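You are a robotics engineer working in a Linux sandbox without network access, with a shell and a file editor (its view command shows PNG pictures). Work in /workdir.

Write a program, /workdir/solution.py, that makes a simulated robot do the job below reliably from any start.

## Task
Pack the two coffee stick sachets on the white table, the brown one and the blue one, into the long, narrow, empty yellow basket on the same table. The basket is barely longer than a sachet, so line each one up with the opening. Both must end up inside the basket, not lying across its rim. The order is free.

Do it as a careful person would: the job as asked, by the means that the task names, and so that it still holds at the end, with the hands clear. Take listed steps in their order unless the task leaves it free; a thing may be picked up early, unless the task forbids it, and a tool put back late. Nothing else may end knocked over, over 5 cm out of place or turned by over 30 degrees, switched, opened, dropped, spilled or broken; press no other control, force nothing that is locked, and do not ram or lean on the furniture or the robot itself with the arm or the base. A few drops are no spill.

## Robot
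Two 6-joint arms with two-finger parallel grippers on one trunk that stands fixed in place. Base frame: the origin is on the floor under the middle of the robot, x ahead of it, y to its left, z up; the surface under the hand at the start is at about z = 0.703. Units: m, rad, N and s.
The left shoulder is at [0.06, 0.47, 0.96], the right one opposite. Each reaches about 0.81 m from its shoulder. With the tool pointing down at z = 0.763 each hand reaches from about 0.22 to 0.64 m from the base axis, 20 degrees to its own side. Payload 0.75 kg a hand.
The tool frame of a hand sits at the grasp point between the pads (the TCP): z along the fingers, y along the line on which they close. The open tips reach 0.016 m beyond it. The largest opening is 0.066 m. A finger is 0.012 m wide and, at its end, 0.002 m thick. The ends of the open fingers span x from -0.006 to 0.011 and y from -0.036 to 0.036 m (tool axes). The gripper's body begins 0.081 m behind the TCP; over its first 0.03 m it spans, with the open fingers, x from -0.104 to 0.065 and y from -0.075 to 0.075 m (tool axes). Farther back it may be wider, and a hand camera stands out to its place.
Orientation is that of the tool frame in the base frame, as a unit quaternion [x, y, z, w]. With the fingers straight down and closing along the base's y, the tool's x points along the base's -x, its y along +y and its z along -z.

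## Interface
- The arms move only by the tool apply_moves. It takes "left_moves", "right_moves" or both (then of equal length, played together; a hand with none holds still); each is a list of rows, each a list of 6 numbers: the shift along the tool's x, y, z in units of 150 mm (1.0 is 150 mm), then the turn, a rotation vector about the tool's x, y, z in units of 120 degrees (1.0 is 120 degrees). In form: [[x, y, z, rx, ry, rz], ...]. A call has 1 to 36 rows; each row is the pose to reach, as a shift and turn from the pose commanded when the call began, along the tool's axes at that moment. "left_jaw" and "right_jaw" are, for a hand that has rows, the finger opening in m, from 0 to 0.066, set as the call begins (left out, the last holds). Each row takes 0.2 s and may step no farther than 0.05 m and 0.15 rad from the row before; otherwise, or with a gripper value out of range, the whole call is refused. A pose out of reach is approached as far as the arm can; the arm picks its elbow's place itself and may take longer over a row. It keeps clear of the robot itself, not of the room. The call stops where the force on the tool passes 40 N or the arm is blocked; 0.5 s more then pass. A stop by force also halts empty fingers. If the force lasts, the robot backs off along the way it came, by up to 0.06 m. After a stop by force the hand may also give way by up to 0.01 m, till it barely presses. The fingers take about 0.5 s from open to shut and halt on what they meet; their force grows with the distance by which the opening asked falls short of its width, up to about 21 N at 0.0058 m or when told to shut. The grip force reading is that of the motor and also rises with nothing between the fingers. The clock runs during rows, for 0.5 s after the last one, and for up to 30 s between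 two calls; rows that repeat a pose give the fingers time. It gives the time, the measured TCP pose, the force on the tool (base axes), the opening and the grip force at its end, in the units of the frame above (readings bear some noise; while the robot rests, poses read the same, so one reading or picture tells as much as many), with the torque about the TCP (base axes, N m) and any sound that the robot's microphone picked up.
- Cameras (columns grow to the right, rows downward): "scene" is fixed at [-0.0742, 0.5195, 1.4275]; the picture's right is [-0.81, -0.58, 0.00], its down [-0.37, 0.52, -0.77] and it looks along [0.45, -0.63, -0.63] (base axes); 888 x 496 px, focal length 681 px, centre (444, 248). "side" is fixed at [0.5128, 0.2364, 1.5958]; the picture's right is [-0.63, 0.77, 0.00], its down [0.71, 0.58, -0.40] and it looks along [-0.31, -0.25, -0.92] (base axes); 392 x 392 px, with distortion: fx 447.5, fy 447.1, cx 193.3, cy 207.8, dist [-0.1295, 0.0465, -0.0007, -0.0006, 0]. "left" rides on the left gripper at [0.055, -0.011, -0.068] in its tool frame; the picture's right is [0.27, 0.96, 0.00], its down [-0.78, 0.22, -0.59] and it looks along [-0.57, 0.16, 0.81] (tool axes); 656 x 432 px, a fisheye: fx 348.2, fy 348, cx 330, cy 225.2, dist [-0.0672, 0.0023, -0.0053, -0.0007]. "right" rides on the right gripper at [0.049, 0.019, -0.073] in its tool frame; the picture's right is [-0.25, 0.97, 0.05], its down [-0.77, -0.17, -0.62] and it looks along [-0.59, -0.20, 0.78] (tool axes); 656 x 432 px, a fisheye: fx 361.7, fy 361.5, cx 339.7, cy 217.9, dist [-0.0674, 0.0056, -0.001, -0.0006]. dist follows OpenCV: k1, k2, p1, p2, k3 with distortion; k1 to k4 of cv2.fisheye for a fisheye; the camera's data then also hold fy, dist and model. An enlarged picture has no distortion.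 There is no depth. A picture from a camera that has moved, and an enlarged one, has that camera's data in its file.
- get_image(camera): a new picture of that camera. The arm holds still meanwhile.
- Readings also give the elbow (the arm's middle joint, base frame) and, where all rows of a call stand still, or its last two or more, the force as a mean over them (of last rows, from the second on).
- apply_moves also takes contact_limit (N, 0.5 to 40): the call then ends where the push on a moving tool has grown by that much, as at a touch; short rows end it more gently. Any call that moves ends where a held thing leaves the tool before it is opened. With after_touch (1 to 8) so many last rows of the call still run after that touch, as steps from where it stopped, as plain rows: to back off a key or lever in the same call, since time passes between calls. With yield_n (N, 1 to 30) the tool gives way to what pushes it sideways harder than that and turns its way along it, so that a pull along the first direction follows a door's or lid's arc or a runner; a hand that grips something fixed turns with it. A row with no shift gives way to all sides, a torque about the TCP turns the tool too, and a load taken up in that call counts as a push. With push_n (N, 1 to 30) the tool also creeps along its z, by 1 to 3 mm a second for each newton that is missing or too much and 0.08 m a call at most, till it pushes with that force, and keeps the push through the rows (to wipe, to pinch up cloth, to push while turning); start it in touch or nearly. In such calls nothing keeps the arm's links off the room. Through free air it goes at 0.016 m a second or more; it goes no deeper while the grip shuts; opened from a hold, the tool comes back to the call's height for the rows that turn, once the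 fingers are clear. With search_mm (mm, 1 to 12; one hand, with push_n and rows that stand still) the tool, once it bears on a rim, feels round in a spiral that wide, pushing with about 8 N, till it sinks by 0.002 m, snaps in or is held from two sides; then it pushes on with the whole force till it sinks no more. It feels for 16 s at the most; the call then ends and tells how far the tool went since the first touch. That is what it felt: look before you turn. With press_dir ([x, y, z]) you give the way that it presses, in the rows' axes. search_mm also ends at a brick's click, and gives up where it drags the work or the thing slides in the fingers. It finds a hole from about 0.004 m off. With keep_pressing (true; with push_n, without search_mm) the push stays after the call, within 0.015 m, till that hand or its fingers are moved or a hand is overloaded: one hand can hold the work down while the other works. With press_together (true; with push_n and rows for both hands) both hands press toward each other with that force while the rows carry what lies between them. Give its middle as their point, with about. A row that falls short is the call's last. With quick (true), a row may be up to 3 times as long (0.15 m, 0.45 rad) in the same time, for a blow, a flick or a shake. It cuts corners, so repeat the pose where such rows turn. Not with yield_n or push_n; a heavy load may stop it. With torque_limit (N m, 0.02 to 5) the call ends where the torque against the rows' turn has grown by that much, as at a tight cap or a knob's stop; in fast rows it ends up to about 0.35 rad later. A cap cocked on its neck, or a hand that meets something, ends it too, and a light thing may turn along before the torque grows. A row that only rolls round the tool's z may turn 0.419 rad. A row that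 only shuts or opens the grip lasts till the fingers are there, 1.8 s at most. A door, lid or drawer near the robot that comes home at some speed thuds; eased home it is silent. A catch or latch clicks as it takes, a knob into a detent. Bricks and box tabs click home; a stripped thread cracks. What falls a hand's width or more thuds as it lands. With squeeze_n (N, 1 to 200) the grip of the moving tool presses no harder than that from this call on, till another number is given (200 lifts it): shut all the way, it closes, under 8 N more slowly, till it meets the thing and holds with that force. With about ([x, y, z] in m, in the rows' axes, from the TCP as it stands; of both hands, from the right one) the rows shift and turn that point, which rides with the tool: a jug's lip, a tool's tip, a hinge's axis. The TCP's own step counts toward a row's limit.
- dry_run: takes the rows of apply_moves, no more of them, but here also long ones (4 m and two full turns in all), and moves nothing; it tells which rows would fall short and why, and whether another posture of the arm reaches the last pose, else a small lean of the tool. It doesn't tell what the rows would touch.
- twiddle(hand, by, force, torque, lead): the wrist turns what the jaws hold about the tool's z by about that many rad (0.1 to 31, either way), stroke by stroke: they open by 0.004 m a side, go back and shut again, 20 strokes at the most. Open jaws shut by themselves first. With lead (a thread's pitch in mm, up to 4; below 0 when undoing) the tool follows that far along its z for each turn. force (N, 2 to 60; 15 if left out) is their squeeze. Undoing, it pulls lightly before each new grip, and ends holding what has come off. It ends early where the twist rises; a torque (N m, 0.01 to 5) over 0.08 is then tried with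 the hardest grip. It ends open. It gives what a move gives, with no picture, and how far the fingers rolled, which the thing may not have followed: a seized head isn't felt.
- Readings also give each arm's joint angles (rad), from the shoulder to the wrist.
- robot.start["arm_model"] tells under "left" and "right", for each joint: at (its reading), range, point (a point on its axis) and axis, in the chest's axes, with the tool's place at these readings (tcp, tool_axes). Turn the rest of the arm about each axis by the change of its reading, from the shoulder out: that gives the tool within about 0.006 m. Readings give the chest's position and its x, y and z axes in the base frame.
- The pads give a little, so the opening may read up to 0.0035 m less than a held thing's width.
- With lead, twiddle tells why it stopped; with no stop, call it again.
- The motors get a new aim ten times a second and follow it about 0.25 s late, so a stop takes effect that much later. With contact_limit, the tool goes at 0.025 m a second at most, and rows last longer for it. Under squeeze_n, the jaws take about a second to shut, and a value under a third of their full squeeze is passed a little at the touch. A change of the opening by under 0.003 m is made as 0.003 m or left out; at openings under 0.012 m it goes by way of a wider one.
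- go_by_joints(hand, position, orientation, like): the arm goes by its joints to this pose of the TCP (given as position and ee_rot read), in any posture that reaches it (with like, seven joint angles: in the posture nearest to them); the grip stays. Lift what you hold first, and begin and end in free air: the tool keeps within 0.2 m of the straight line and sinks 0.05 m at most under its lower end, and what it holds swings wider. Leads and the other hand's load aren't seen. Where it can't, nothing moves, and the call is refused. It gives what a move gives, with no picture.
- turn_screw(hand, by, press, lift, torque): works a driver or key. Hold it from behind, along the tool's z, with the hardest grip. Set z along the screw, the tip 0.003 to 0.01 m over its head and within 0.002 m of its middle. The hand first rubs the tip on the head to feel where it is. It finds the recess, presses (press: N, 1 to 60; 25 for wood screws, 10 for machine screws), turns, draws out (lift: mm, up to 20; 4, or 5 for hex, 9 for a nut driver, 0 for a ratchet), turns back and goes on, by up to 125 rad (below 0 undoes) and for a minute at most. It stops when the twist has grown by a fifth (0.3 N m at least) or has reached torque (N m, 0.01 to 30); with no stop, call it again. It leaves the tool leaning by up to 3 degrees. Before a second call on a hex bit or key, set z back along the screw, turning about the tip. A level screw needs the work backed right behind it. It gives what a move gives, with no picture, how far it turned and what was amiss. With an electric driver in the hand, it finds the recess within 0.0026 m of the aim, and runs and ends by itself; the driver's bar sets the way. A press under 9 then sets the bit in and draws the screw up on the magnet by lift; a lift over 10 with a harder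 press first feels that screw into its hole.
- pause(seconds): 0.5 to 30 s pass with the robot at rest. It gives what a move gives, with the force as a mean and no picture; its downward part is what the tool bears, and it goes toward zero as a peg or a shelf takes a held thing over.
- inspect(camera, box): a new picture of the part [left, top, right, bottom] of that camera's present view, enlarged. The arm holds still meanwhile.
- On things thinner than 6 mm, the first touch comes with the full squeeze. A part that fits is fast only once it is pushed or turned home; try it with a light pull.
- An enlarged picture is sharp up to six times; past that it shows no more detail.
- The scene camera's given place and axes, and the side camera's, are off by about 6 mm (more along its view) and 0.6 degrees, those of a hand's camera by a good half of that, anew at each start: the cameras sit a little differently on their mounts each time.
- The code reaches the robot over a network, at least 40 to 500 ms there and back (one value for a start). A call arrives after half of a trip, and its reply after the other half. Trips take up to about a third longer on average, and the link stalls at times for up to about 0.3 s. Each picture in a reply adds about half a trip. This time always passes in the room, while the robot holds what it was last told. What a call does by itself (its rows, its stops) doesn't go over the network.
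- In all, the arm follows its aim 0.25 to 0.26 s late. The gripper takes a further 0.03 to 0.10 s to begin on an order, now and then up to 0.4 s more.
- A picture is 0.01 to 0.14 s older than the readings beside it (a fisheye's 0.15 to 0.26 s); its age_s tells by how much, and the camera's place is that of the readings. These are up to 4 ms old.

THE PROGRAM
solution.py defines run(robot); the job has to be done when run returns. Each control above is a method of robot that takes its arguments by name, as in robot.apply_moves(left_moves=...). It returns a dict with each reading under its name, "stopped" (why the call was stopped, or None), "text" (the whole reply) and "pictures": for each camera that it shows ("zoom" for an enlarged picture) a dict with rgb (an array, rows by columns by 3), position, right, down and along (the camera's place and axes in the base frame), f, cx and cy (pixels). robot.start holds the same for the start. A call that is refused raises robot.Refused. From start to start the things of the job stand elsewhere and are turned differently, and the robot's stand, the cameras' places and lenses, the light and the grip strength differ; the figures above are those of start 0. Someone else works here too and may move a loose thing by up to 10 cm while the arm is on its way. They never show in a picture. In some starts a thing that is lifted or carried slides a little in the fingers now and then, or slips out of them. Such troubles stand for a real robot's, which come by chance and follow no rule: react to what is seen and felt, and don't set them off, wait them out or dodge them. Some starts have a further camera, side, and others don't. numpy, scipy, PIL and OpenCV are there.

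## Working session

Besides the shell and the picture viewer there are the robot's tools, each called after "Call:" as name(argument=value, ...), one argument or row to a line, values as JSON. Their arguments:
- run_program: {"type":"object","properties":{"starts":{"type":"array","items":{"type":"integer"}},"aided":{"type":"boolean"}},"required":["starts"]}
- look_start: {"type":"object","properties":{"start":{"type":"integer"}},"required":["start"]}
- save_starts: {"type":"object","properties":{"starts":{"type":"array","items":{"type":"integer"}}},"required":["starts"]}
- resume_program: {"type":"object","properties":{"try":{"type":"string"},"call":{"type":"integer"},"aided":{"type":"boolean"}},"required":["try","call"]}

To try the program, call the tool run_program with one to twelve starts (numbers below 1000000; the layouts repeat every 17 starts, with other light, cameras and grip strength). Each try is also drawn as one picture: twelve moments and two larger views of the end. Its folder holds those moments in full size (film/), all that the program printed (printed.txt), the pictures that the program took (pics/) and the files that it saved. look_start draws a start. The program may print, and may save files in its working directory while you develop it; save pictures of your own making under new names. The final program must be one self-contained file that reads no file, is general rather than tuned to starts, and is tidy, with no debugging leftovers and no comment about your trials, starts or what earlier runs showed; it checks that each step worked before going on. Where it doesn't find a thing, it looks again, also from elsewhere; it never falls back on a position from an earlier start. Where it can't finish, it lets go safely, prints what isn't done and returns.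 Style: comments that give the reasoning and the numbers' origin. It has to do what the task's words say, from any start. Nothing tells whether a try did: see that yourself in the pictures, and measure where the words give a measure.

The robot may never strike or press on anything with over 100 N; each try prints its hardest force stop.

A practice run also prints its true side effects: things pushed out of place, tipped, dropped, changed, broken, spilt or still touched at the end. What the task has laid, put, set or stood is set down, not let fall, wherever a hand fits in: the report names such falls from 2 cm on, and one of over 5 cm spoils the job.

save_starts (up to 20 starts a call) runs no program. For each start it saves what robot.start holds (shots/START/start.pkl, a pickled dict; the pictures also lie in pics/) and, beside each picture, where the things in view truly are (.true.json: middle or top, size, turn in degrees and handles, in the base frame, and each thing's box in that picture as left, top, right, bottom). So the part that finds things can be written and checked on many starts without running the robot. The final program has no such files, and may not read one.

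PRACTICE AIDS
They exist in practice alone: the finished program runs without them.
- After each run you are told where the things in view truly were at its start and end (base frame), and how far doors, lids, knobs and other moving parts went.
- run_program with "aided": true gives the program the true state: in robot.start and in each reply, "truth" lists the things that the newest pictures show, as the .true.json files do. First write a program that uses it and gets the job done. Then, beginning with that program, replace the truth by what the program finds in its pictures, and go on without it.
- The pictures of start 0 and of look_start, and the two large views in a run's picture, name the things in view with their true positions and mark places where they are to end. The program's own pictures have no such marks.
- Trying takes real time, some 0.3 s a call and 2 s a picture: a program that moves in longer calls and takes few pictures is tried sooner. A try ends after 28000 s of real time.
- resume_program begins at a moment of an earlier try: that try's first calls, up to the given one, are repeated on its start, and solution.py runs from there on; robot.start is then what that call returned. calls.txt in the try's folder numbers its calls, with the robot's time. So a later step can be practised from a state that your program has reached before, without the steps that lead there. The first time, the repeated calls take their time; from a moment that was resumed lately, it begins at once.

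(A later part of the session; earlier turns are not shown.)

Call:
run_program(
  starts=[51015,51032,51049,51016,51011,51013,51014,51009,51006,51012,51004,51066],
  aided=false,
)

```text
start 51015: the program ran to its end; ended at 134 s after 116 calls; force stops 0; side effects: none; picture: runs/031_start51015/film.png
truly, at the start (base frame, m): coffee stick middle [0.438, 0.096, 0.717], turned -101.0 degrees; yellow basket middle [0.505, -0.058, 0.73], turned -166.0 degrees; coffee stick middle [0.442, 0.117, 0.712], turned -101.0 degrees; green noodle cooker cook key middle [0.457, -0.177, 0.962], slid to -0.0 (shut 0.0, open 0.003); green noodle cooker water key middle [0.457, -0.232, 0.962], slid to -0.0 (shut 0.0, open 0.003); green noodle cooker stop key middle [0.457, -0.287, 0.962], slid to -0.0 (shut 0.0, open 0.003); green noodle cooker middle [0.477, -0.232, 0.831], turned -90.0 degrees; blue plate middle [0.441, 0.115, 0.713], turned 169.0 degrees; bowl lid carton middle [0.711, 0.081, 1.075], turned 180.0 degrees; green noodle cooker tank middle [0.623, -0.232, 0.85], turned -90.0 degrees; napkin box middle [0.72, 0.081, 0.839], turned 180.0 degrees; blackout curtain middle [0.43, 0.62, 1.229], its own corners [[0.87, 0.616, 0.052], [0.024, 0.62, 0.047], [-0.014, 0.62, 2.412], [0.833, 0.62, 2.419]], 1% lying open; bag with spare napkins middle [0.67, 0.074, 1.277]; bulk barley tea box middle [0.439, 0.377, 0.562], turned -99.0 degrees; electric kettle middle [0.559, -0.496, 1.029], turned -165.0 degrees
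truly, at the end (base frame, m): coffee stick middle [0.511, -0.071, 0.71], turned -75.0 degrees; yellow basket middle [0.504, -0.05, 0.73], turned -165.0 degrees; coffee stick middle [0.509, -0.067, 0.717], turned -73.0 degrees; green noodle cooker water key middle [0.457, -0.232, 0.962], slid to -0.0 (shut 0.0, open 0.003); green noodle cooker stop key middle [0.457, -0.287, 0.962], slid to -0.0 (shut 0.0, open 0.003); green noodle cooker cook key middle [0.457, -0.177, 0.962], slid to -0.0 (shut 0.0, open 0.003); blue plate middle [0.442, 0.115, 0.713], turned 172.0 degrees; green noodle cooker middle [0.477, -0.232, 0.831], turned -90.0 degrees; bowl lid carton middle [0.711, 0.081, 1.075], turned 180.0 degrees; napkin box middle [0.72, 0.081, 0.839], turned 180.0 degrees; electric kettle middle [0.559, -0.496, 1.029], turned -165.0 degrees; kettle lid middle [0.581, -0.491, 1.108], turned to -0.0 degrees (shut 0.0, open 82.0)
truly, parts that move: green noodle cooker cook key slides from 0 (shut) to 3 (open) mm: -0 at the start, -0 to -0 on the way, -0 at the end; green noodle cooker water key slides from 0 (shut) to 3 (open) mm: -0 at the start, -0 to -0 on the way, -0 at the end; green noodle cooker stop key slides from 0 (shut) to 3 (open) mm: -0 at the start, -0 to -0 on the way, -0 at the end; kettle lid turns from 0 (shut) to 82 (open) degrees: -0 at the start, -0 to -0 on the way, -0 at the end
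Both sachets lie in the basket.

start 51032: the program ran to its end; ended at 137 s after 114 calls; force stops 0; side effects: none; picture: runs/031_start51032/film.png
truly, at the start (base frame, m): coffee stick middle [0.438, 0.096, 0.717], turned -101.0 degrees; yellow basket middle [0.505, -0.058, 0.73], turned -166.0 degrees; coffee stick middle [0.442, 0.117, 0.712], turned -101.0 degrees; green noodle cooker cook key middle [0.457, -0.177, 0.962], slid to -0.0 (shut 0.0, open 0.003); green noodle cooker water key middle [0.457, -0.232, 0.962], slid to -0.0 (shut 0.0, open 0.003); green noodle cooker stop key middle [0.457, -0.287, 0.962], slid to -0.0 (shut 0.0, open 0.003); blue plate middle [0.441, 0.115, 0.713], turned 169.0 degrees; green noodle cooker middle [0.477, -0.232, 0.831], turned -90.0 degrees; bowl lid carton middle [0.711, 0.081, 1.075], turned 180.0 degrees; napkin box middle [0.72, 0.081, 0.839], turned 180.0 degrees; green noodle cooker tank middle [0.623, -0.232, 0.85], turned -90.0 degrees; bag with spare napkins middle [0.67, 0.074, 1.277]
truly, at the end (base frame, m): coffee stick middle [0.507, -0.063, 0.71], turned -81.0 degrees; yellow basket middle [0.503, -0.05, 0.73], turned -164.0 degrees; coffee stick middle [0.507, -0.061, 0.717], turned -74.0 degrees; green noodle cooker water key middle [0.457, -0.232, 0.962], slid to -0.0 (shut 0.0, open 0.003); green noodle cooker stop key middle [0.457, -0.287, 0.962], slid to -0.0 (shut 0.0, open 0.003); green noodle cooker cook key middle [0.457, -0.177, 0.962], slid to -0.0 (shut 0.0, open 0.003); blue plate middle [0.442, 0.115, 0.713], turned 174.0 degrees; kettle switch middle [0.484, -0.516, 0.976], turned to 0.0 degrees (shut 0.0, open 14.0); green noodle cooker middle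 [0.477, -0.232, 0.831], turned -90.0 degrees; bowl lid carton middle [0.711, 0.081, 1.075], turned 180.0 degrees; napkin box middle [0.72, 0.081, 0.839], turned 180.0 degrees; electric kettle middle [0.559, -0.496, 1.029], turned -165.0 degrees; kettle lid middle [0.581, -0.491, 1.108], turned to -0.0 degrees (shut 0.0, open 82.0)
truly, parts that move: green noodle cooker cook key slides from 0 (shut) to 3 (open) mm: -0 at the start, -0 to -0 on the way, -0 at the end; green noodle cooker water key slides from 0 (shut) to 3 (open) mm: -0 at the start, -0 to -0 on the way, -0 at the end; green noodle cooker stop key slides from 0 (shut) to 3 (open) mm: -0 at the start, -0 to -0 on the way, -0 at the end; kettle switch turns from 0 (shut) to 14 (open) degrees: 0 at the start, 0 to 0 on the way, 0 at the end; kettle lid turns from 0 (shut) to 82 (open) degrees: -0 at the start, -0 to -0 on the way, -0 at the end
Both sachets lie in the basket.

start 51049: the program ran to its end; ended at 319 s after 278 calls; force stops 0; side effects: none; picture: runs/031_start51049/film.png
truly, at the start (base frame, m): coffee stick middle [0.438, 0.096, 0.717], turned -101.0 degrees; yellow basket middle [0.505, -0.058, 0.73], turned -166.0 degrees; coffee stick middle [0.442, 0.117, 0.712], turned -101.0 degrees; green noodle cooker cook key middle [0.457, -0.177, 0.962], slid to -0.0 (shut 0.0, open 0.003); green noodle cooker water key middle [0.457, -0.232, 0.962], slid to -0.0 (shut 0.0, open 0.003); green noodle cooker stop key middle [0.457, -0.287, 0.962], slid to -0.0 (shut 0.0, open 0.003); green noodle cooker middle [0.477, -0.232, 0.831], turned -90.0 degrees; green noodle cooker tank middle [0.623, -0.232, 0.85], turned -90.0 degrees; blue plate middle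 [0.441, 0.115, 0.713], turned 169.0 degrees; bowl lid carton middle [0.711, 0.081, 1.075], turned 180.0 degrees; bag with spare napkins middle [0.67, 0.074, 1.277]; blackout curtain middle [0.43, 0.62, 1.229], its own corners [[0.87, 0.616, 0.052], [0.024, 0.62, 0.047], [-0.014, 0.62, 2.412], [0.833, 0.62, 2.419]], 1% lying open; napkin box middle [0.72, 0.081, 0.839], turned 180.0 degrees
truly, at the end (base frame, m): coffee stick middle [0.515, -0.077, 0.71], turned -64.0 degrees; yellow basket middle [0.506, -0.06, 0.73], turned -154.0 degrees; coffee stick middle [0.515, -0.074, 0.717], turned -61.0 degrees; green noodle cooker water key middle [0.457, -0.232, 0.962], slid to -0.0 (shut 0.0, open 0.003); green noodle cooker stop key middle [0.457, -0.287, 0.962], slid to -0.0 (shut 0.0, open 0.003); green noodle cooker cook key middle [0.457, -0.177, 0.962], slid to -0.0 (shut 0.0, open 0.003); blue plate middle [0.441, 0.113, 0.713], turned 166.0 degrees; green noodle cooker middle [0.477, -0.232, 0.831], turned -90.0 degrees; kettle switch middle [0.484, -0.516, 0.976], turned to 0.0 degrees (shut 0.0, open 14.0); bowl lid carton middle [0.711, 0.081, 1.075], turned 180.0 degrees; napkin box middle [0.72, 0.081, 0.839], turned 180.0 degrees; electric kettle middle [0.559, -0.496, 1.029], turned -165.0 degrees; kettle lid middle [0.581, -0.491, 1.108], turned to -0.0 degrees (shut 0.0, open 82.0)
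truly, parts that move: green noodle cooker cook key slides from 0 (shut) to 3 (open) mm: -0 at the start, -0 to -0 on the way, -0 at the end; green noodle cooker water key slides from 0 (shut) to 3 (open) mm: -0 at the start, -0 to -0 on the way, -0 at the end; green noodle cooker stop key slides from 0 (shut) to 3 (open) mm: -0 at the start, -0 to -0 on the way, -0 at the end; kettle switch turns from 0 (shut) to 14 (open) degrees: 0 at the start, 0 to 0 on the way, 0 at the end; kettle lid turns from 0 (shut) to 82 (open) degrees: -0 at the start, -0 to -0 on the way, -0 at the end
Setback: no clear sight of the brown sachet.
Setback: no clear sight of the brown sachet.
Setback: the brown sachet has shifted in the fingers.
Setback: no clear sight of the brown sachet.
Setback: no clear sight of the brown sachet.
Setback: the blue sachet did not go all the way in.
Setback: held like this, the sachet can't be got into the basket.
Both sachets lie in the basket.

start 51016: the program ran to its end; ended at 143 s after 118 calls; force stops 0; side effects: none; picture: runs/031_start51016/film.png
truly, at the start (base frame, m): coffee stick middle [0.366, 0.181, 0.728], turned 87.0 degrees; yellow basket middle [0.471, 0.022, 0.734], turned 20.0 degrees; coffee stick middle [0.375, 0.167, 0.722], turned -18.0 degrees; green noodle cooker cook key middle [0.428, -0.103, 0.965], slid to -0.0 (shut 0.0, open 0.003); green noodle cooker water key middle [0.434, -0.157, 0.965], slid to -0.0 (shut 0.0, open 0.003); green noodle cooker stop key middle [0.439, -0.212, 0.965], slid to -0.0 (shut 0.0, open 0.003); green noodle cooker middle [0.454, -0.155, 0.834], turned -84.0 degrees; bowl lid carton middle [0.653, 0.179, 1.089], turned -174.0 degrees; blue plate middle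 [0.367, 0.175, 0.715], turned 178.0 degrees; green noodle cooker tank middle [0.599, -0.141, 0.853], turned -84.0 degrees; bag with spare napkins middle [0.615, 0.169, 1.289]; napkin box middle [0.663, 0.18, 0.849], turned -174.0 degrees; blackout curtain middle [0.321, 0.687, 1.232], its own corners [[0.758, 0.728, 0.054], [-0.084, 0.646, 0.05], [-0.121, 0.642, 2.415], [0.722, 0.728, 2.422]], 1% lying open; kettle switch middle [0.489, -0.438, 0.979], turned to 0.0 degrees (shut 0.0, open 14.0)
truly, at the end (base frame, m): coffee stick middle [0.48, 0.005, 0.713], turned 109.0 degrees; yellow basket middle [0.471, 0.026, 0.734], turned 19.0 degrees; coffee stick middle [0.47, 0.03, 0.713], turned -71.0 degrees; green noodle cooker stop key middle [0.439, -0.212, 0.965], slid to -0.0 (shut 0.0, open 0.003); blue plate middle [0.366, 0.175, 0.715], turned 178.0 degrees; green noodle cooker water key middle [0.434, -0.157, 0.965], slid to -0.0 (shut 0.0, open 0.003); green noodle cooker cook key middle [0.428, -0.103, 0.965], slid to -0.0 (shut 0.0, open 0.003); bowl lid carton middle [0.653, 0.179, 1.089], turned -174.0 degrees; kettle switch middle [0.489, -0.438, 0.979], turned to 0.0 degrees (shut 0.0, open 14.0); napkin box middle [0.663, 0.18, 0.849], turned -174.0 degrees; black tea box middle [0.463, -0.524, 0.956], turned -174.0 degrees; green noodle cooker middle [0.454, -0.155, 0.834], turned -84.0 degrees; electric kettle middle [0.562, -0.41, 1.032], turned -159.0 degrees; kettle lid middle [0.583, -0.403, 1.111], turned to -0.0 degrees (shut 0.0, open 82.0); bag with spare napkins middle [0.615, 0.169, 1.289]; kettle base middle [0.586, -0.401, 0.953], turned -159.0 degrees
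truly, parts that move: green noodle cooker cook key slides from 0 (shut) to 3 (open) mm: -0 at the start, -0 to -0 on the way, -0 at the end; green noodle cooker water key slides from 0 (shut) to 3 (open) mm: -0 at the start, -0 to -0 on the way, -0 at the end; green noodle cooker stop key slides from 0 (shut) to 3 (open) mm: -0 at the start, -0 to -0 on the way, -0 at the end; kettle switch turns from 0 (shut) to 14 (open) degrees: 0 at the start, 0 to 0 on the way, 0 at the end; kettle lid turns from 0 (shut) to 82 (open) degrees: -0 at the start, -0 to -0 on the way, -0 at the end
Both sachets lie in the basket.

start 51011: the program ran to its end; ended at 192 s after 116 calls; force stops 0; side effects: none; picture: runs/031_start51011/film.png
truly, at the start (base frame, m): coffee stick middle [0.41, 0.177, 0.717], turned 100.0 degrees; yellow basket middle [0.388, -0.008, 0.723], turned 160.0 degrees; coffee stick middle [0.41, 0.178, 0.71], turned -83.0 degrees; green noodle cooker cook key middle [0.405, -0.133, 0.954], slid to -0.0 (shut 0.0, open 0.003); green noodle cooker water key middle [0.4, -0.188, 0.954], slid to -0.0 (shut 0.0, open 0.003); green noodle cooker stop key middle [0.395, -0.243, 0.954], slid to -0.0 (shut 0.0, open 0.003); green noodle cooker middle [0.42, -0.19, 0.822], turned -95.0 degrees; green noodle cooker tank middle [0.566, -0.203, 0.842], turned -95.0 degrees; blue plate middle [0.411, 0.17, 0.704], turned -173.0 degrees; bowl lid carton middle [0.679, 0.101, 1.088], turned 175.0 degrees; napkin box middle [0.689, 0.1, 0.84], turned 175.0 degrees; paper cup carton middle [0.712, -0.223, 0.944], turned -95.0 degrees; bag with spare napkins middle [0.639, 0.098, 1.294]; kettle switch middle [0.402, -0.474, 0.968], turned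 to 0.0 degrees (shut 0.0, open 14.0); electric kettle middle [0.479, -0.46, 1.021], turned -170.0 degrees; kettle base middle [0.504, -0.456, 0.942], turned -170.0 degrees
truly, at the end (base frame, m): coffee stick middle [0.381, -0.015, 0.702], turned 67.0 degrees; yellow basket middle [0.386, -0.007, 0.723], turned 160.0 degrees; coffee stick middle [0.382, -0.016, 0.71], turned -111.0 degrees; green noodle cooker stop key middle [0.395, -0.243, 0.954], slid to -0.0 (shut 0.0, open 0.003); green noodle cooker water key middle [0.4, -0.188, 0.954], slid to -0.0 (shut 0.0, open 0.003); green noodle cooker cook key middle [0.405, -0.133, 0.954], slid to -0.0 (shut 0.0, open 0.003); blue plate middle [0.411, 0.17, 0.704], turned -173.0 degrees; kettle switch middle [0.402, -0.474, 0.968], turned to 0.0 degrees (shut 0.0, open 14.0); kettle lid middle [0.501, -0.457, 1.1], turned to -0.0 degrees (shut 0.0, open 82.0); electric kettle middle [0.479, -0.46, 1.021], turned -170.0 degrees; green noodle cooker middle [0.42, -0.19, 0.822], turned -95.0 degrees; black tea box middle [0.382, -0.568, 0.944], turned 158.0 degrees; bowl lid carton middle [0.679, 0.101, 1.088], turned 175.0 degrees; kettle base middle [0.504, -0.456, 0.942], turned -170.0 degrees; napkin box middle [0.689, 0.1, 0.84], turned 175.0 degrees; green noodle cooker tank middle [0.566, -0.203, 0.842], turned -95.0 degrees
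truly, parts that move: green noodle cooker cook key slides from 0 (shut) to 3 (open) mm: -0 at the start, -0 to -0 on the way, -0 at the end; green noodle cooker water key slides from 0 (shut) to 3 (open) mm: -0 at the start, -0 to -0 on the way, -0 at the end; green noodle cooker stop key slides from 0 (shut) to 3 (open) mm: -0 at the start, -0 to -0 on the way, -0 at the end; kettle switch turns from 0 (shut) to 14 (open) degrees: 0 at the start, 0 to 0 on the way, 0 at the end; kettle lid turns from 0 (shut) to 82 (open) degrees: -0 at the start, -0 to -0 on the way, -0 at the end
Both sachets lie in the basket.

start 51013: the program ran to its end; ended at 178 s after 114 calls; force stops 0; side effects: none; picture: runs/031_start51013/film.png
truly, at the start (base frame, m): coffee stick middle [0.362, 0.243, 0.713], turned -110.0 degrees; yellow basket middle [0.405, 0.071, 0.719], turned 1.0 degrees; coffee stick middle [0.361, 0.244, 0.706], turned -96.0 degrees; green noodle cooker cook key middle [0.433, -0.074, 0.95], slid to -0.0 (shut 0.0, open 0.003); green noodle cooker water key middle [0.438, -0.128, 0.95], slid to -0.0 (shut 0.0, open 0.003); green noodle cooker stop key middle [0.444, -0.183, 0.95], slid to -0.0 (shut 0.0, open 0.003); green noodle cooker middle [0.458, -0.126, 0.819], turned -84.0 degrees; green noodle cooker tank middle [0.603, -0.112, 0.838], turned -84.0 degrees; blue plate middle [0.361, 0.237, 0.7], turned 174.0 degrees; bowl lid carton middle [0.658, 0.208, 1.1], turned -174.0 degrees; napkin box middle [0.668, 0.209, 0.844], turned -174.0 degrees; blackout curtain middle [0.325, 0.716, 1.217], its own corners [[0.762, 0.757, 0.039], [-0.08, 0.675, 0.035], [-0.117, 0.671, 2.4], [0.726, 0.757, 2.407]], 1% lying open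; kettle switch middle [0.494, -0.408, 0.964], turned to 0.0 degrees (shut 0.0, open 14.0); electric kettle middle [0.567, -0.381, 1.017], turned -159.0 degrees; paper cup carton middle [0.763, -0.154, 0.959], turned -83.0 degrees; kettle base middle [0.591, -0.372, 0.938], turned -159.0 degrees
truly, at the end (base frame, m): coffee stick middle [0.404, 0.071, 0.698], turned -88.0 degrees; yellow basket middle [0.405, 0.071, 0.719], turned 1.0 degrees; coffee stick middle [0.407, 0.07, 0.705], turned -89.0 degrees; blue plate middle [0.361, 0.237, 0.7], turned 174.0 degrees; green noodle cooker stop key middle [0.444, -0.183, 0.95], slid to -0.0 (shut 0.0, open 0.003); green noodle cooker water key middle [0.438, -0.128, 0.95], slid to -0.0 (shut 0.0, open 0.003); green noodle cooker cook key middle [0.433, -0.074, 0.95], slid to -0.0 (shut 0.0, open 0.003); bowl lid carton middle [0.658, 0.208, 1.1], turned -174.0 degrees; kettle switch middle [0.494, -0.408, 0.964], turned to 0.0 degrees (shut 0.0, open 14.0); napkin box middle [0.668, 0.209, 0.844], turned -174.0 degrees; black tea box middle [0.468, -0.495, 0.94], turned -174.0 degrees; kettle lid middle [0.588, -0.373, 1.096], turned to -0.0 degrees (shut 0.0, open 82.0); electric kettle middle [0.567, -0.381, 1.017], turned -159.0 degrees; green noodle cooker middle [0.458, -0.126, 0.819], turned -84.0 degrees; bag with spare napkins middle [0.61, 0.196, 1.306]; kettle base middle [0.591, -0.372, 0.938], turned -159.0 degrees
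truly, parts that move: green noodle cooker cook key slides from 0 (shut) to 3 (open) mm: -0 at the start, -0 to -0 on the way, -0 at the end; green noodle cooker water key slides from 0 (shut) to 3 (open) mm: -0 at the start, -0 to -0 on the way, -0 at the end; green noodle cooker stop key slides from 0 (shut) to 3 (open) mm: -0 at the start, -0 to -0 on the way, -0 at the end; kettle switch turns from 0 (shut) to 14 (open) degrees: 0 at the start, 0 to 0 on the way, 0 at the end; kettle lid turns from 0 (shut) to 82 (open) degrees: -0 at the start, -0 to -0 on the way, -0 at the end
Both sachets lie in the basket.

start 51014: the program ran to its end; ended at 176 s after 119 calls; force stops 0; side effects: none; picture: runs/031_start51014/film.png
truly, at the start (base frame, m): coffee stick middle [0.348, 0.2, 0.715], turned -92.0 degrees; yellow basket middle [0.368, 0.028, 0.724], turned -174.0 degrees; coffee stick middle [0.349, 0.215, 0.709], turned -43.0 degrees; green noodle cooker cook key middle [0.373, -0.1, 0.955], slid to -0.0 (shut 0.0, open 0.003); green noodle cooker water key middle [0.374, -0.155, 0.955], slid to -0.0 (shut 0.0, open 0.003); green noodle cooker stop key middle [0.374, -0.21, 0.955], slid to -0.0 (shut 0.0, open 0.003); green noodle cooker middle [0.394, -0.155, 0.823], turned -90.0 degrees; green noodle cooker tank middle [0.54, -0.154, 0.842], turned -90.0 degrees; blue plate middle [0.348, 0.207, 0.705], turned -170.0 degrees; bowl lid carton middle [0.625, 0.158, 1.095], turned -180.0 degrees; napkin box middle [0.635, 0.158, 0.848], turned -180.0 degrees; blackout curtain middle [0.343, 0.696, 1.221], its own corners [[0.783, 0.695, 0.044], [-0.063, 0.695, 0.039], [-0.101, 0.695, 2.405], [0.746, 0.698, 2.411]], 1%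 lying open; bag with spare napkins middle [0.585, 0.152, 1.292]; paper cup carton middle [0.687, -0.161, 0.947], turned -90.0 degrees; bulk barley tea box middle [0.339, 0.435, 0.554], turned -90.0 degrees; kettle switch middle [0.401, -0.439, 0.969], turned to 0.0 degrees (shut 0.0, open 14.0)
truly, at the end (base frame, m): coffee stick middle [0.369, 0.012, 0.703], turned -89.0 degrees; yellow basket middle [0.367, 0.03, 0.724], turned -175.0 degrees; coffee stick middle [0.368, 0.038, 0.709], turned -82.0 degrees; green noodle cooker stop key middle [0.374, -0.21, 0.955], slid to -0.0 (shut 0.0, open 0.003); green noodle cooker water key middle [0.374, -0.155, 0.955], slid to -0.0 (shut 0.0, open 0.003); green noodle cooker cook key middle [0.373, -0.1, 0.955], slid to -0.0 (shut 0.0, open 0.003); blue plate middle [0.347, 0.208, 0.705], turned -170.0 degrees; kettle switch middle [0.401, -0.439, 0.969], turned to 0.0 degrees (shut 0.0, open 14.0); bowl lid carton middle [0.625, 0.158, 1.095], turned -180.0 degrees; kettle lid middle [0.499, -0.413, 1.1], turned to -0.0 degrees (shut 0.0, open 82.0); electric kettle middle [0.477, -0.419, 1.022], turned -165.0 degrees; black tea box middle [0.367, -0.522, 0.946], turned 0.0 degrees; napkin box middle [0.635, 0.158, 0.848], turned -180.0 degrees; green noodle cooker middle [0.394, -0.155, 0.823], turned -90.0 degrees; kettle base middle [0.502, -0.412, 0.942], turned -165.0 degrees; bag with spare napkins middle [0.585, 0.152, 1.292]
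truly, parts that move: green noodle cooker cook key slides from 0 (shut) to 3 (open) mm: -0 at the start, -0 to -0 on the way, -0 at the end; green noodle cooker water key slides from 0 (shut) to 3 (open) mm: -0 at the start, -0 to -0 on the way, -0 at the end; green noodle cooker stop key slides from 0 (shut) to 3 (open) mm: -0 at the start, -0 to -0 on the way, -0 at the end; kettle switch turns from 0 (shut) to 14 (open) degrees: 0 at the start, 0 to 0 on the way, 0 at the end; kettle lid turns from 0 (shut) to 82 (open) degrees: -0 at the start, -0 to -0 on the way, -0 at the end
Both sachets lie in the basket.

start 51009: the program ran to its end; ended at 162 s after 119 calls; force stops 0; side effects: none; picture: runs/031_start51009/film.png
truly, at the start (base frame, m): coffee stick middle [0.376, 0.26, 0.725], turned 82.0 degrees; yellow basket middle [0.421, 0.071, 0.739], turned 9.0 degrees; coffee stick middle [0.362, 0.249, 0.733], turned -48.0 degrees; green noodle cooker cook key middle [0.439, -0.052, 0.97], slid to -0.0 (shut 0.0, open 0.003); green noodle cooker water key middle [0.446, -0.106, 0.97], slid to -0.0 (shut 0.0, open 0.003); green noodle cooker stop key middle [0.452, -0.161, 0.97], slid to -0.0 (shut 0.0, open 0.003); green noodle cooker middle [0.466, -0.104, 0.838], turned -83.0 degrees; blue plate middle [0.375, 0.253, 0.72], turned 172.0 degrees; bowl lid carton middle [0.661, 0.233, 1.101], turned -173.0 degrees; green noodle cooker tank middle [0.611, -0.087, 0.857], turned -83.0 degrees; napkin box middle [0.671, 0.234, 0.857], turned -173.0 degrees; bag with spare napkins middle [0.622, 0.222, 1.302]; blackout curtain middle [0.321, 0.736, 1.236], its own corners [[0.758, 0.784, 0.059], [-0.083, 0.689, 0.054], [-0.12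, 0.685, 2.419], [0.721, 0.782, 2.426]], 1% lying open
truly, at the end (base frame, m): coffee stick middle [0.416, 0.079, 0.718], turned 96.0 degrees; yellow basket middle [0.417, 0.072, 0.739], turned 8.0 degrees; coffee stick middle [0.421, 0.052, 0.718], turned -84.0 degrees; blue plate middle [0.375, 0.253, 0.72], turned 172.0 degrees; green noodle cooker cook key middle [0.439, -0.052, 0.97], slid to -0.0 (shut 0.0, open 0.003); green noodle cooker stop key middle [0.452, -0.161, 0.97], slid to -0.0 (shut 0.0, open 0.003); green noodle cooker water key middle [0.446, -0.106, 0.97], slid to -0.0 (shut 0.0, open 0.003); kettle switch middle [0.505, -0.386, 0.984], turned to 0.0 degrees (shut 0.0, open 14.0); bowl lid carton middle [0.661, 0.233, 1.101], turned -173.0 degrees; napkin box middle [0.671, 0.234, 0.857], turned -173.0 degrees; green noodle cooker middle [0.466, -0.104, 0.838], turned -83.0 degrees; black tea box middle [0.492, -0.486, 0.96], turned -176.0 degrees; electric kettle middle [0.578, -0.357, 1.037], turned -158.0 degrees; kettle lid middle [0.599, -0.349, 1.115], turned to -0.0 degrees (shut 0.0, open 82.0); kettle base middle [0.602, -0.348, 0.957], turned -158.0 degrees; bag with spare napkins middle [0.622, 0.222, 1.302]
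truly, parts that move: green noodle cooker cook key slides from 0 (shut) to 3 (open) mm: -0 at the start, -0 to -0 on the way, -0 at the end; green noodle cooker water key slides from 0 (shut) to 3 (open) mm: -0 at the start, -0 to -0 on the way, -0 at the end; green noodle cooker stop key slides from 0 (shut) to 3 (open) mm: -0 at the start, -0 to -0 on the way, -0 at the end; kettle switch turns from 0 (shut) to 14 (open) degrees: 0 at the start, 0 to 0 on the way, 0 at the end; kettle lid turns from 0 (shut) to 82 (open) degrees: -0 at the start, -0 to -0 on the way, -0 at the end
Both sachets lie in the basket.

start 51006: the program ran to its end; ended at 160 s after 136 calls; force stops 0; side effects: none; picture: runs/031_start51006/film.png
truly, at the start (base frame, m): coffee stick middle [0.472, 0.144, 0.705], turned -87.0 degrees; yellow basket middle [0.441, -0.005, 0.721], turned -2.0 degrees; coffee stick middle [0.471, 0.165, 0.702], turned -88.0 degrees; green noodle cooker cook key middle [0.509, -0.117, 0.953], slid to -0.0 (shut 0.0, open 0.003); green noodle cooker water key middle [0.512, -0.172, 0.953], slid to -0.0 (shut 0.0, open 0.003); green noodle cooker stop key middle [0.515, -0.227, 0.953], slid to -0.0 (shut 0.0, open 0.003); blue plate middle [0.471, 0.157, 0.704], turned -177.0 degrees; green noodle cooker middle [0.532, -0.171, 0.822], turned -87.0 degrees; bowl lid carton middle [0.747, 0.154, 1.067], turned -177.0 degrees; bag with spare napkins middle [0.707, 0.145, 1.27]
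truly, at the end (base frame, m): coffee stick middle [0.439, -0.016, 0.701], turned -82.0 degrees; yellow basket middle [0.439, -0.005, 0.721], turned -2.0 degrees; coffee stick middle [0.439, -0.019, 0.708], turned -95.0 degrees; blue plate middle [0.472, 0.156, 0.704], turned -178.0 degrees; green noodle cooker stop key middle [0.515, -0.227, 0.953], slid to -0.0 (shut 0.0, open 0.003); green noodle cooker water key middle [0.512, -0.172, 0.953], slid to -0.0 (shut 0.0, open 0.003); green noodle cooker cook key middle [0.509, -0.117, 0.953], slid to -0.0 (shut 0.0, open 0.003); kettle switch middle [0.554, -0.455, 0.967], turned to 0.0 degrees (shut 0.0, open 14.0); bowl lid carton middle [0.747, 0.154, 1.067], turned -177.0 degrees
truly, parts that move: green noodle cooker cook key slides from 0 (shut) to 3 (open) mm: -0 at the start, -0 to -0 on the way, -0 at the end; green noodle cooker water key slides from 0 (shut) to 3 (open) mm: -0 at the start, -0 to -0 on the way, -0 at the end; green noodle cooker stop key slides from 0 (shut) to 3 (open) mm: -0 at the start, -0 to -0 on the way, -0 at the end; kettle switch turns from 0 (shut) to 14 (open) degrees: 0 at the start, 0 to 0 on the way, 0 at the end
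Setback: the fingers did not close on the brown sachet alone.
Both sachets lie in the basket.

start 51012: the program ran to its end; ended at 142 s after 113 calls; force stops 0; side effects: none; picture: runs/031_start51012/film.png
truly, at the start (base frame, m): coffee stick middle [0.395, 0.166, 0.727], turned -101.0 degrees; yellow basket middle [0.361, 0.029, 0.735], turned -177.0 degrees; coffee stick middle [0.398, 0.182, 0.723], turned -101.0 degrees; green noodle cooker cook key middle [0.404, -0.108, 0.967], slid to -0.0 (shut 0.0, open 0.003); green noodle cooker water key middle [0.403, -0.163, 0.967], slid to -0.0 (shut 0.0, open 0.003); green noodle cooker stop key middle [0.401, -0.218, 0.967], slid to -0.0 (shut 0.0, open 0.003); green noodle cooker middle [0.422, -0.163, 0.835], turned -92.0 degrees; bowl lid carton middle [0.665, 0.141, 1.103], turned 178.0 degrees; blue plate middle [0.397, 0.175, 0.716], turned 169.0 degrees; green noodle cooker tank middle [0.568, -0.168, 0.854], turned -92.0 degrees; bag with spare napkins middle [0.626, 0.136, 1.309]; napkin box middle [0.676, 0.141, 0.854], turned 178.0 degrees; blackout curtain middle [0.404, 0.689, 1.233], its own corners [[0.843, 0.671, 0.056], [-0.002, 0.703, 0.051], [-0.04, 0.704, 2.417], [0.807, 0.676, 2.423]], 1% lying open
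truly, at the end (base frame, m): coffee stick middle [0.362, 0.026, 0.714], turned -87.0 degrees; yellow basket middle [0.361, 0.03, 0.735], turned -177.0 degrees; coffee stick middle [0.363, 0.034, 0.722], turned -87.0 degrees; green noodle cooker stop key middle [0.401, -0.218, 0.967], slid to -0.0 (shut 0.0, open 0.003); green noodle cooker water key middle [0.403, -0.163, 0.967], slid to -0.0 (shut 0.0, open 0.003); green noodle cooker cook key middle [0.404, -0.108, 0.967], slid to -0.0 (shut 0.0, open 0.003); blue plate middle [0.397, 0.175, 0.716], turned 169.0 degrees; kettle switch middle [0.42, -0.448, 0.981], turned to 0.0 degrees (shut 0.0, open 14.0); black tea box middle [0.382, -0.53, 0.957], turned 178.0 degrees; electric kettle middle [0.496, -0.43, 1.034], turned -167.0 degrees; kettle lid middle [0.518, -0.426, 1.112], turned to -0.0 degrees (shut 0.0, open 82.0); green noodle cooker middle [0.422, -0.163, 0.835], turned -92.0 degrees; bowl lid carton middle [0.665, 0.141, 1.103], turned 178.0 degrees; kettle base middle [0.521, -0.424, 0.954], turned -167.0 degrees; napkin box middle [0.676, 0.141, 0.854], turned 178.0 degrees; green noodle cooker tank middle [0.568, -0.168, 0.854], turned -92.0 degrees
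truly, parts that move: green noodle cooker cook key slides from 0 (shut) to 3 (open) mm: -0 at the start, -0 to -0 on the way, -0 at the end; green noodle cooker water key slides from 0 (shut) to 3 (open) mm: -0 at the start, -0 to -0 on the way, -0 at the end; green noodle cooker stop key slides from 0 (shut) to 3 (open) mm: -0 at the start, -0 to -0 on the way, -0 at the end; kettle switch turns from 0 (shut) to 14 (open) degrees: 0 at the start, 0 to 0 on the way, 0 at the end; kettle lid turns from 0 (shut) to 82 (open) degrees: -0 at the start, -0 to -0 on the way, -0 at the end
Both sachets lie in the basket.

start 51004: the program ran to its end; ended at 193 s after 116 calls; force stops 0; side effects: none; picture: runs/031_start51004/film.png
truly, at the start (base frame, m): coffee stick middle [0.351, 0.205, 0.731], turned -66.0 degrees; yellow basket middle [0.44, 0.058, 0.738], turned 12.0 degrees; coffee stick middle [0.344, 0.209, 0.723], turned 130.0 degrees; green noodle cooker cook key middle [0.405, -0.095, 0.966], slid to -0.0 (shut 0.0, open 0.003); green noodle cooker water key middle [0.409, -0.15, 0.966], slid to -0.0 (shut 0.0, open 0.003); green noodle cooker stop key middle [0.413, -0.205, 0.966], slid to -0.0 (shut 0.0, open 0.003); green noodle cooker middle [0.429, -0.148, 0.834], turned -86.0 degrees; green noodle cooker tank middle [0.574, -0.138, 0.853], turned -86.0 degrees; blue plate middle [0.346, 0.203, 0.717], turned -170.0 degrees; napkin box middle [0.648, 0.181, 0.852], turned -176.0 degrees; blackout curtain middle [0.32, 0.697, 1.232], its own corners [[0.759, 0.726, 0.055], [-0.085, 0.668, 0.05], [-0.123, 0.665, 2.416], [0.722, 0.726, 2.422]], 1% lying open; bowl lid carton middle [0.639, 0.18, 1.101], turned -176.0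 degrees; paper cup carton middle [0.722, -0.135, 0.948], turned -86.0 degrees; green noodle cooker cord middle [0.701, -0.002, 0.719]; bulk barley tea box middle [0.334, 0.436, 0.565], turned -86.0 degrees
truly, at the end (base frame, m): coffee stick middle [0.439, 0.059, 0.714], turned -79.0 degrees; yellow basket middle [0.44, 0.059, 0.738], turned 12.0 degrees; coffee stick middle [0.441, 0.06, 0.723], turned 101.0 degrees; green noodle cooker stop key middle [0.413, -0.205, 0.966], slid to -0.0 (shut 0.0, open 0.003); green noodle cooker water key middle [0.409, -0.15, 0.966], slid to -0.0 (shut 0.0, open 0.003); blue plate middle [0.345, 0.204, 0.717], turned -170.0 degrees; green noodle cooker cook key middle [0.405, -0.095, 0.966], slid to -0.0 (shut 0.0, open 0.003); kettle switch middle [0.456, -0.432, 0.98], turned to 0.0 degrees (shut 0.0, open 14.0); bowl lid carton middle [0.639, 0.18, 1.101], turned -176.0 degrees; napkin box middle [0.648, 0.181, 0.852], turned -176.0 degrees; electric kettle middle [0.53, -0.406, 1.033], turned -161.0 degrees; kettle lid middle [0.551, -0.399, 1.111], turned to -0.0 degrees (shut 0.0, open 82.0); green noodle cooker middle [0.429, -0.148, 0.834], turned -86.0 degrees; black tea box middle [0.457, -0.53, 0.956], turned -135.0 degrees; kettle base middle [0.554, -0.398, 0.953], turned -161.0 degrees; bag with spare napkins middle [0.599, 0.171, 1.307]
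truly, parts that move: green noodle cooker cook key slides from 0 (shut) to 3 (open) mm: -0 at the start, -0 to -0 on the way, -0 at the end; green noodle cooker water key slides from 0 (shut) to 3 (open) mm: -0 at the start, -0 to -0 on the way, -0 at the end; green noodle cooker stop key slides from 0 (shut) to 3 (open) mm: -0 at the start, -0 to -0 on the way, -0 at the end; kettle lid turns from 0 (shut) to 82 (open) degrees: -0 at the start, -0 to -0 on the way, -0 at the end; kettle switch turns from 0 (shut) to 14 (open) degrees: 0 at the start, 0 to 0 on the way, 0 at the end
Both sachets lie in the basket.

start 51066: the program ran to its end; ended at 224 s after 145 calls; force stops 0; side effects: none; picture: runs/031_start51066/film.png
truly, at the start (base frame, m): coffee stick middle [0.438, 0.096, 0.717], turned -101.0 degrees; yellow basket middle [0.505, -0.058, 0.73], turned -166.0 degrees; coffee stick middle [0.442, 0.117, 0.712], turned -101.0 degrees; green noodle cooker cook key middle [0.457, -0.177, 0.962], slid to -0.0 (shut 0.0, open 0.003); green noodle cooker water key middle [0.457, -0.232, 0.962], slid to -0.0 (shut 0.0, open 0.003); green noodle cooker stop key middle [0.457, -0.287, 0.962], slid to -0.0 (shut 0.0, open 0.003); green noodle cooker middle [0.477, -0.232, 0.831], turned -90.0 degrees; blue plate middle [0.441, 0.115, 0.713], turned 169.0 degrees; bowl lid carton middle [0.711, 0.081, 1.075], turned 180.0 degrees; bag with spare napkins middle [0.67, 0.074, 1.277]; green noodle cooker tank middle [0.623, -0.232, 0.85], turned -90.0 degrees
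truly, at the end (base frame, m): coffee stick middle [0.512, -0.075, 0.71], turned -74.0 degrees; yellow basket middle [0.507, -0.056, 0.73], turned -166.0 degrees; coffee stick middle [0.512, -0.071, 0.717], turned -71.0 degrees; green noodle cooker water key middle [0.457, -0.232, 0.962], slid to -0.0 (shut 0.0, open 0.003); green noodle cooker stop key middle [0.457, -0.287, 0.962], slid to -0.0 (shut 0.0, open 0.003); green noodle cooker cook key middle [0.457, -0.177, 0.962], slid to -0.0 (shut 0.0, open 0.003); blue plate middle [0.444, 0.097, 0.713], turned 176.0 degrees; kettle switch middle [0.484, -0.516, 0.976], turned to 0.0 degrees (shut 0.0, open 14.0); green noodle cooker middle [0.477, -0.232, 0.831], turned -90.0 degrees; bowl lid carton middle [0.711, 0.081, 1.075], turned 180.0 degrees; napkin box middle [0.72, 0.081, 0.839], turned 180.0 degrees; electric kettle middle [0.559, -0.496, 1.029], turned -165.0 degrees; kettle lid middle [0.581, -0.491, 1.108], turned to -0.0 degrees (shut 0.0, open 82.0)
truly, parts that move: green noodle cooker cook key slides from 0 (shut) to 3 (open) mm: -0 at the start, -0 to -0 on the way, -0 at the end; green noodle cooker water key slides from 0 (shut) to 3 (open) mm: -0 at the start, -0 to -0 on the way, -0 at the end; green noodle cooker stop key slides from 0 (shut) to 3 (open) mm: -0 at the start, -0 to -0 on the way, -0 at the end; kettle switch turns from 0 (shut) to 14 (open) degrees: 0 at the start, 0 to 0 on the way, 0 at the end; kettle lid turns from 0 (shut) to 82 (open) degrees: -0 at the start, -0 to -0 on the way, -0 at the end
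Setback: a move was stopped (stopped in row 7 (left hand): the held thing left the tool; the commanded pose is now the measured one).
Both sachets lie in the basket.
```

View /workdir/runs/031_start51049/film.png

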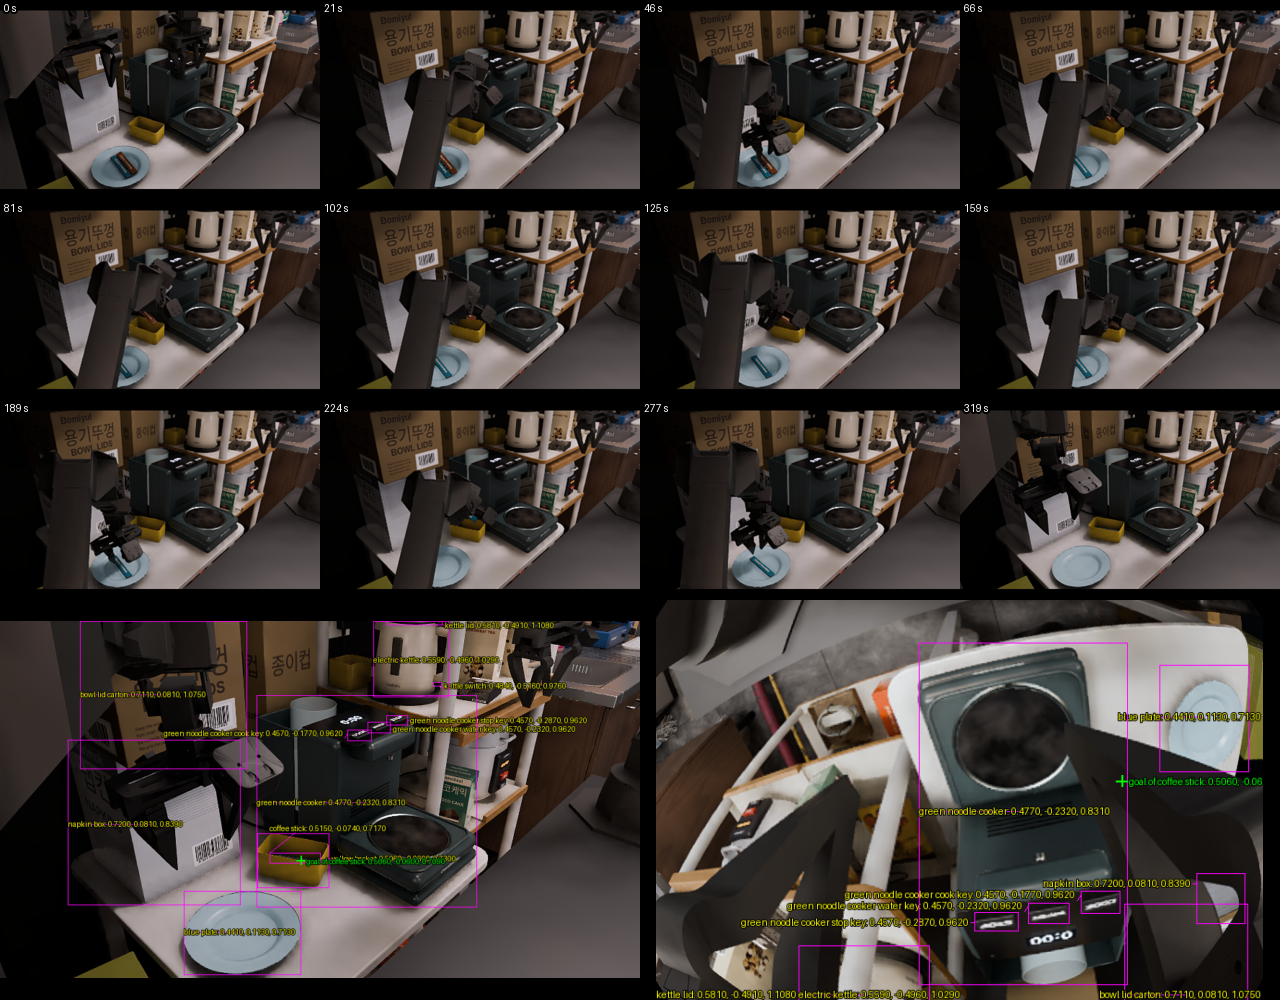

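```bash
cd /workdir; ls runs/031_start51049/pics/*.png | xargs -n1 basename | tr '\n' ' '; grep -n "no clear sight" solution.py; grep -n "^def \|^class \|    def " solution.py
```

```text
000_left.png 000_right.png 000_scene.png 000_side.png 010_left.png 014_left.png 016_left.png 020_left.png 022_left.png 027_left.png 030_left.png 036_left.png 039_left.png 043_left.png 050_left.png 052_left.png 059_left.png 069_left.png 075_left.png 082_left.png 090_left.png 094_left.png 100_left.png 107_left.png 114_left.png 120_left.png 127_left.png 134_left.png 140_left.png 147_left.png 155_left.png 161_left.png 168_left.png 176_left.png 180_left.png 187_left.png 189_left.png 192_left.png 196_left.png 201_left.png 206_left.png 212_left.png 218_left.png 225_left.png 227_left.png 234_left.png 241_left.png 244_left.png 250_left.png 253_left.png 263_left.png 265_left.png 269_left.png 272_left.png 278_left.png 281_left.png 286_left.png 289_left.png 295_left.png 303_left.png 306_left.png 313_left.png 943:                raise Setback(f"no clear sight of the {name_of(kind)}")
1008:            raise Setback("no clear sight into the basket")
26:class Setback(Exception):
30:def unit(vectors):
34:def turn(vector):
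38:def turn_vector(matrix):
42:def yaw_of(direction):
46:def hand_axes(yaw, pitch=0.0, roll=0.0):
51:class Arm:
62:    def __init__(self, robot, side):
78:    def forward(self, q):
89:    def inverse(self, p, R, q):
100:    def path(self, p, R, step=0.025, unwind=False):
120:    def shoulder_slack(self, p, R):
125:        def upper_arm_angle(reach):  # from the vertical, by the law of cosines
133:    def reaches(self, p, R, unwind=True):
143:    def rows(self, commands):
149:    def read(self, reply):
156:    def send(self, commands, **options):
172:    def move(self, p, R, step=0.025, unwind=False, may_touch=False):
193:    def roll_ahead(self, place, p, R):
201:    def learn(self, way, progress, travel):
216:    def grip(self, opening, **options):
238:def ring(count):
243:def sachet_points():
250:def basket_points():
261:def sachet_axes(values):
266:def sachet_shape(values):
270:def basket_shape(values):
275:def plate_shape(values):
280:def finger_points(side, opening, heights):
289:def outline(points):
300:def grow(mask, pixels):
305:def filled(mask):
314:def despeckle(mask):
318:def blobs(mask, least):
325:def table_white(rgb):
338:class View:
341:    def __init__(self, picture, q, opening, white):
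375:    def rays(self, pixels):
381:    def pixels(self, points):
386:    def cover(self, points):
393:    def edges(self, mask, kind, hidden):
417:class Thing:
423:    def __init__(self, kind, slots, shape, in_hand=False):
427:class Model:
434:    def __init__(self, arm, picture):
450:    def table(self):
454:    def length(self):
458:    def rim(self):
461:    def pose(self, kind):
468:    def corners(self, thing):
471:    def unknowns(self, expected, spread):
479:    def hand(self, q, errors=None):
485:    def reading_for(self, p, R):
495:    def shoulder_slack(self, p, R):
500:    def camera(self, view, in_hand=False, errors=None):
508:    def seen_from(self, view, thing):
512:    def cover(self, view, thing):
515:    def on_level(self, view, mask, height=0.02):
524:    def misses(self, view, thing, rays, out):
536:    def nudged_cameras(self, view, in_hand=False):
540:    def slopes(self, view, thing, rays, out, cameras=()):
552:    def linearise(self, view, tolerance):
568:    def equations(self):
576:    def solve(self):
584:    def has_moved(self, view, thing, rays, out):
592:    def new_thing(self, view, kind, hidden, rays, out):
626:    def take(self, kind, pose):
636:    def let_go(self):
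640:    def loosen_basket(self):
646:    def rides_on(self, view, rays, out):
661:    def finger(side, opening, length):
664:    def sight_fingers(self, view):
673:    def find_region(self, view, kind, mask, least, span):
695:    def find_regions(self, view, sachets):
709:    def add(self, view, sachets=SACHETS, fingers=False):
745:    def matches(self, view, thing, rays, out, new):
755:    def glance(self, view):
761:    def plate_is_up(self, view):
768:    def covered_share(self, kind, other):
777:    def cooker_side(self, view):
783:        def strip(slope):  # the table right of the basket, sheared so that lines of this slope run down it
814:def finger_edges(opening):
818:def way_out(R):
823:def name_of(kind):
827:class Job:
837:    def __init__(self, robot):
851:    def sachet_size(self):
855:    def room(self):
860:    def loose(self):
865:    def go(self, p, R, **options):
870:    def creep(self, p, R, tolerance=0.0012):
877:    def raised(self, p, R):
884:    def rise(self):
890:    def travel(self, p, R):
909:    def clears_cooker(self, p, R):
915:    def clears_basket(self, points):
921:    def has_room(self, p, R):
926:    def reaches(self, p, R, **options):
931:    def take_picture(self):
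937:    def look(self, *needed, sachets=None, fingers=False):
946:    def look_at(self, point, distance, yaw=0.0, pitch=0.2, roll=0.0, **options):
959:    def survey(self, kinds):
971:    def study(self, kind):
989:    def uppermost(self, kinds):
996:    def check_basket(self):
1021:    def basket_axes(self):
1026:    def basket_pose(self, hold, lean, slope, height, gap=NEAR_GAP):
1044:    def fits(self, hold, lean, slope, height, slack=0.0):
1049:    def heights_inside(self, slope):
1054:    def releases(self, hold, slack=0.0):
1069:    def plan_hold(self):
1084:    def plan_insertion(self):
1091:        def in_reach(*stage):
1111:    def grasp_pose(self, kind, heading, offset, rake, lean):
1134:    def other_aside(self, kind, spot, face):
1145:    def choose_grasp(self, kind, offset, best_rake):
1162:    def pick(self, kind, hold):
1198:    def lift(self, beneath):
1218:    def plate_follows(self, p, R):
1222:    def stayed_behind(self, other):
1233:    def unwedge(self, p, R, side):
1244:    def still_holds(self):
1253:    def release(self, opening):
1257:    def hold(self):
1262:    def look_while_inserting(self):
1272:    def place(self):
1308:    def put_down(self):
1323:    def draw_basket_nearer(self):
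1351:    def park_right_hand(self):
1356:    def turn_camera_forward(self):
1362:    def pack(self):
1387:    def finish(self):
1394:    def persist(self, step, attempts):
1406:def run(robot):
```

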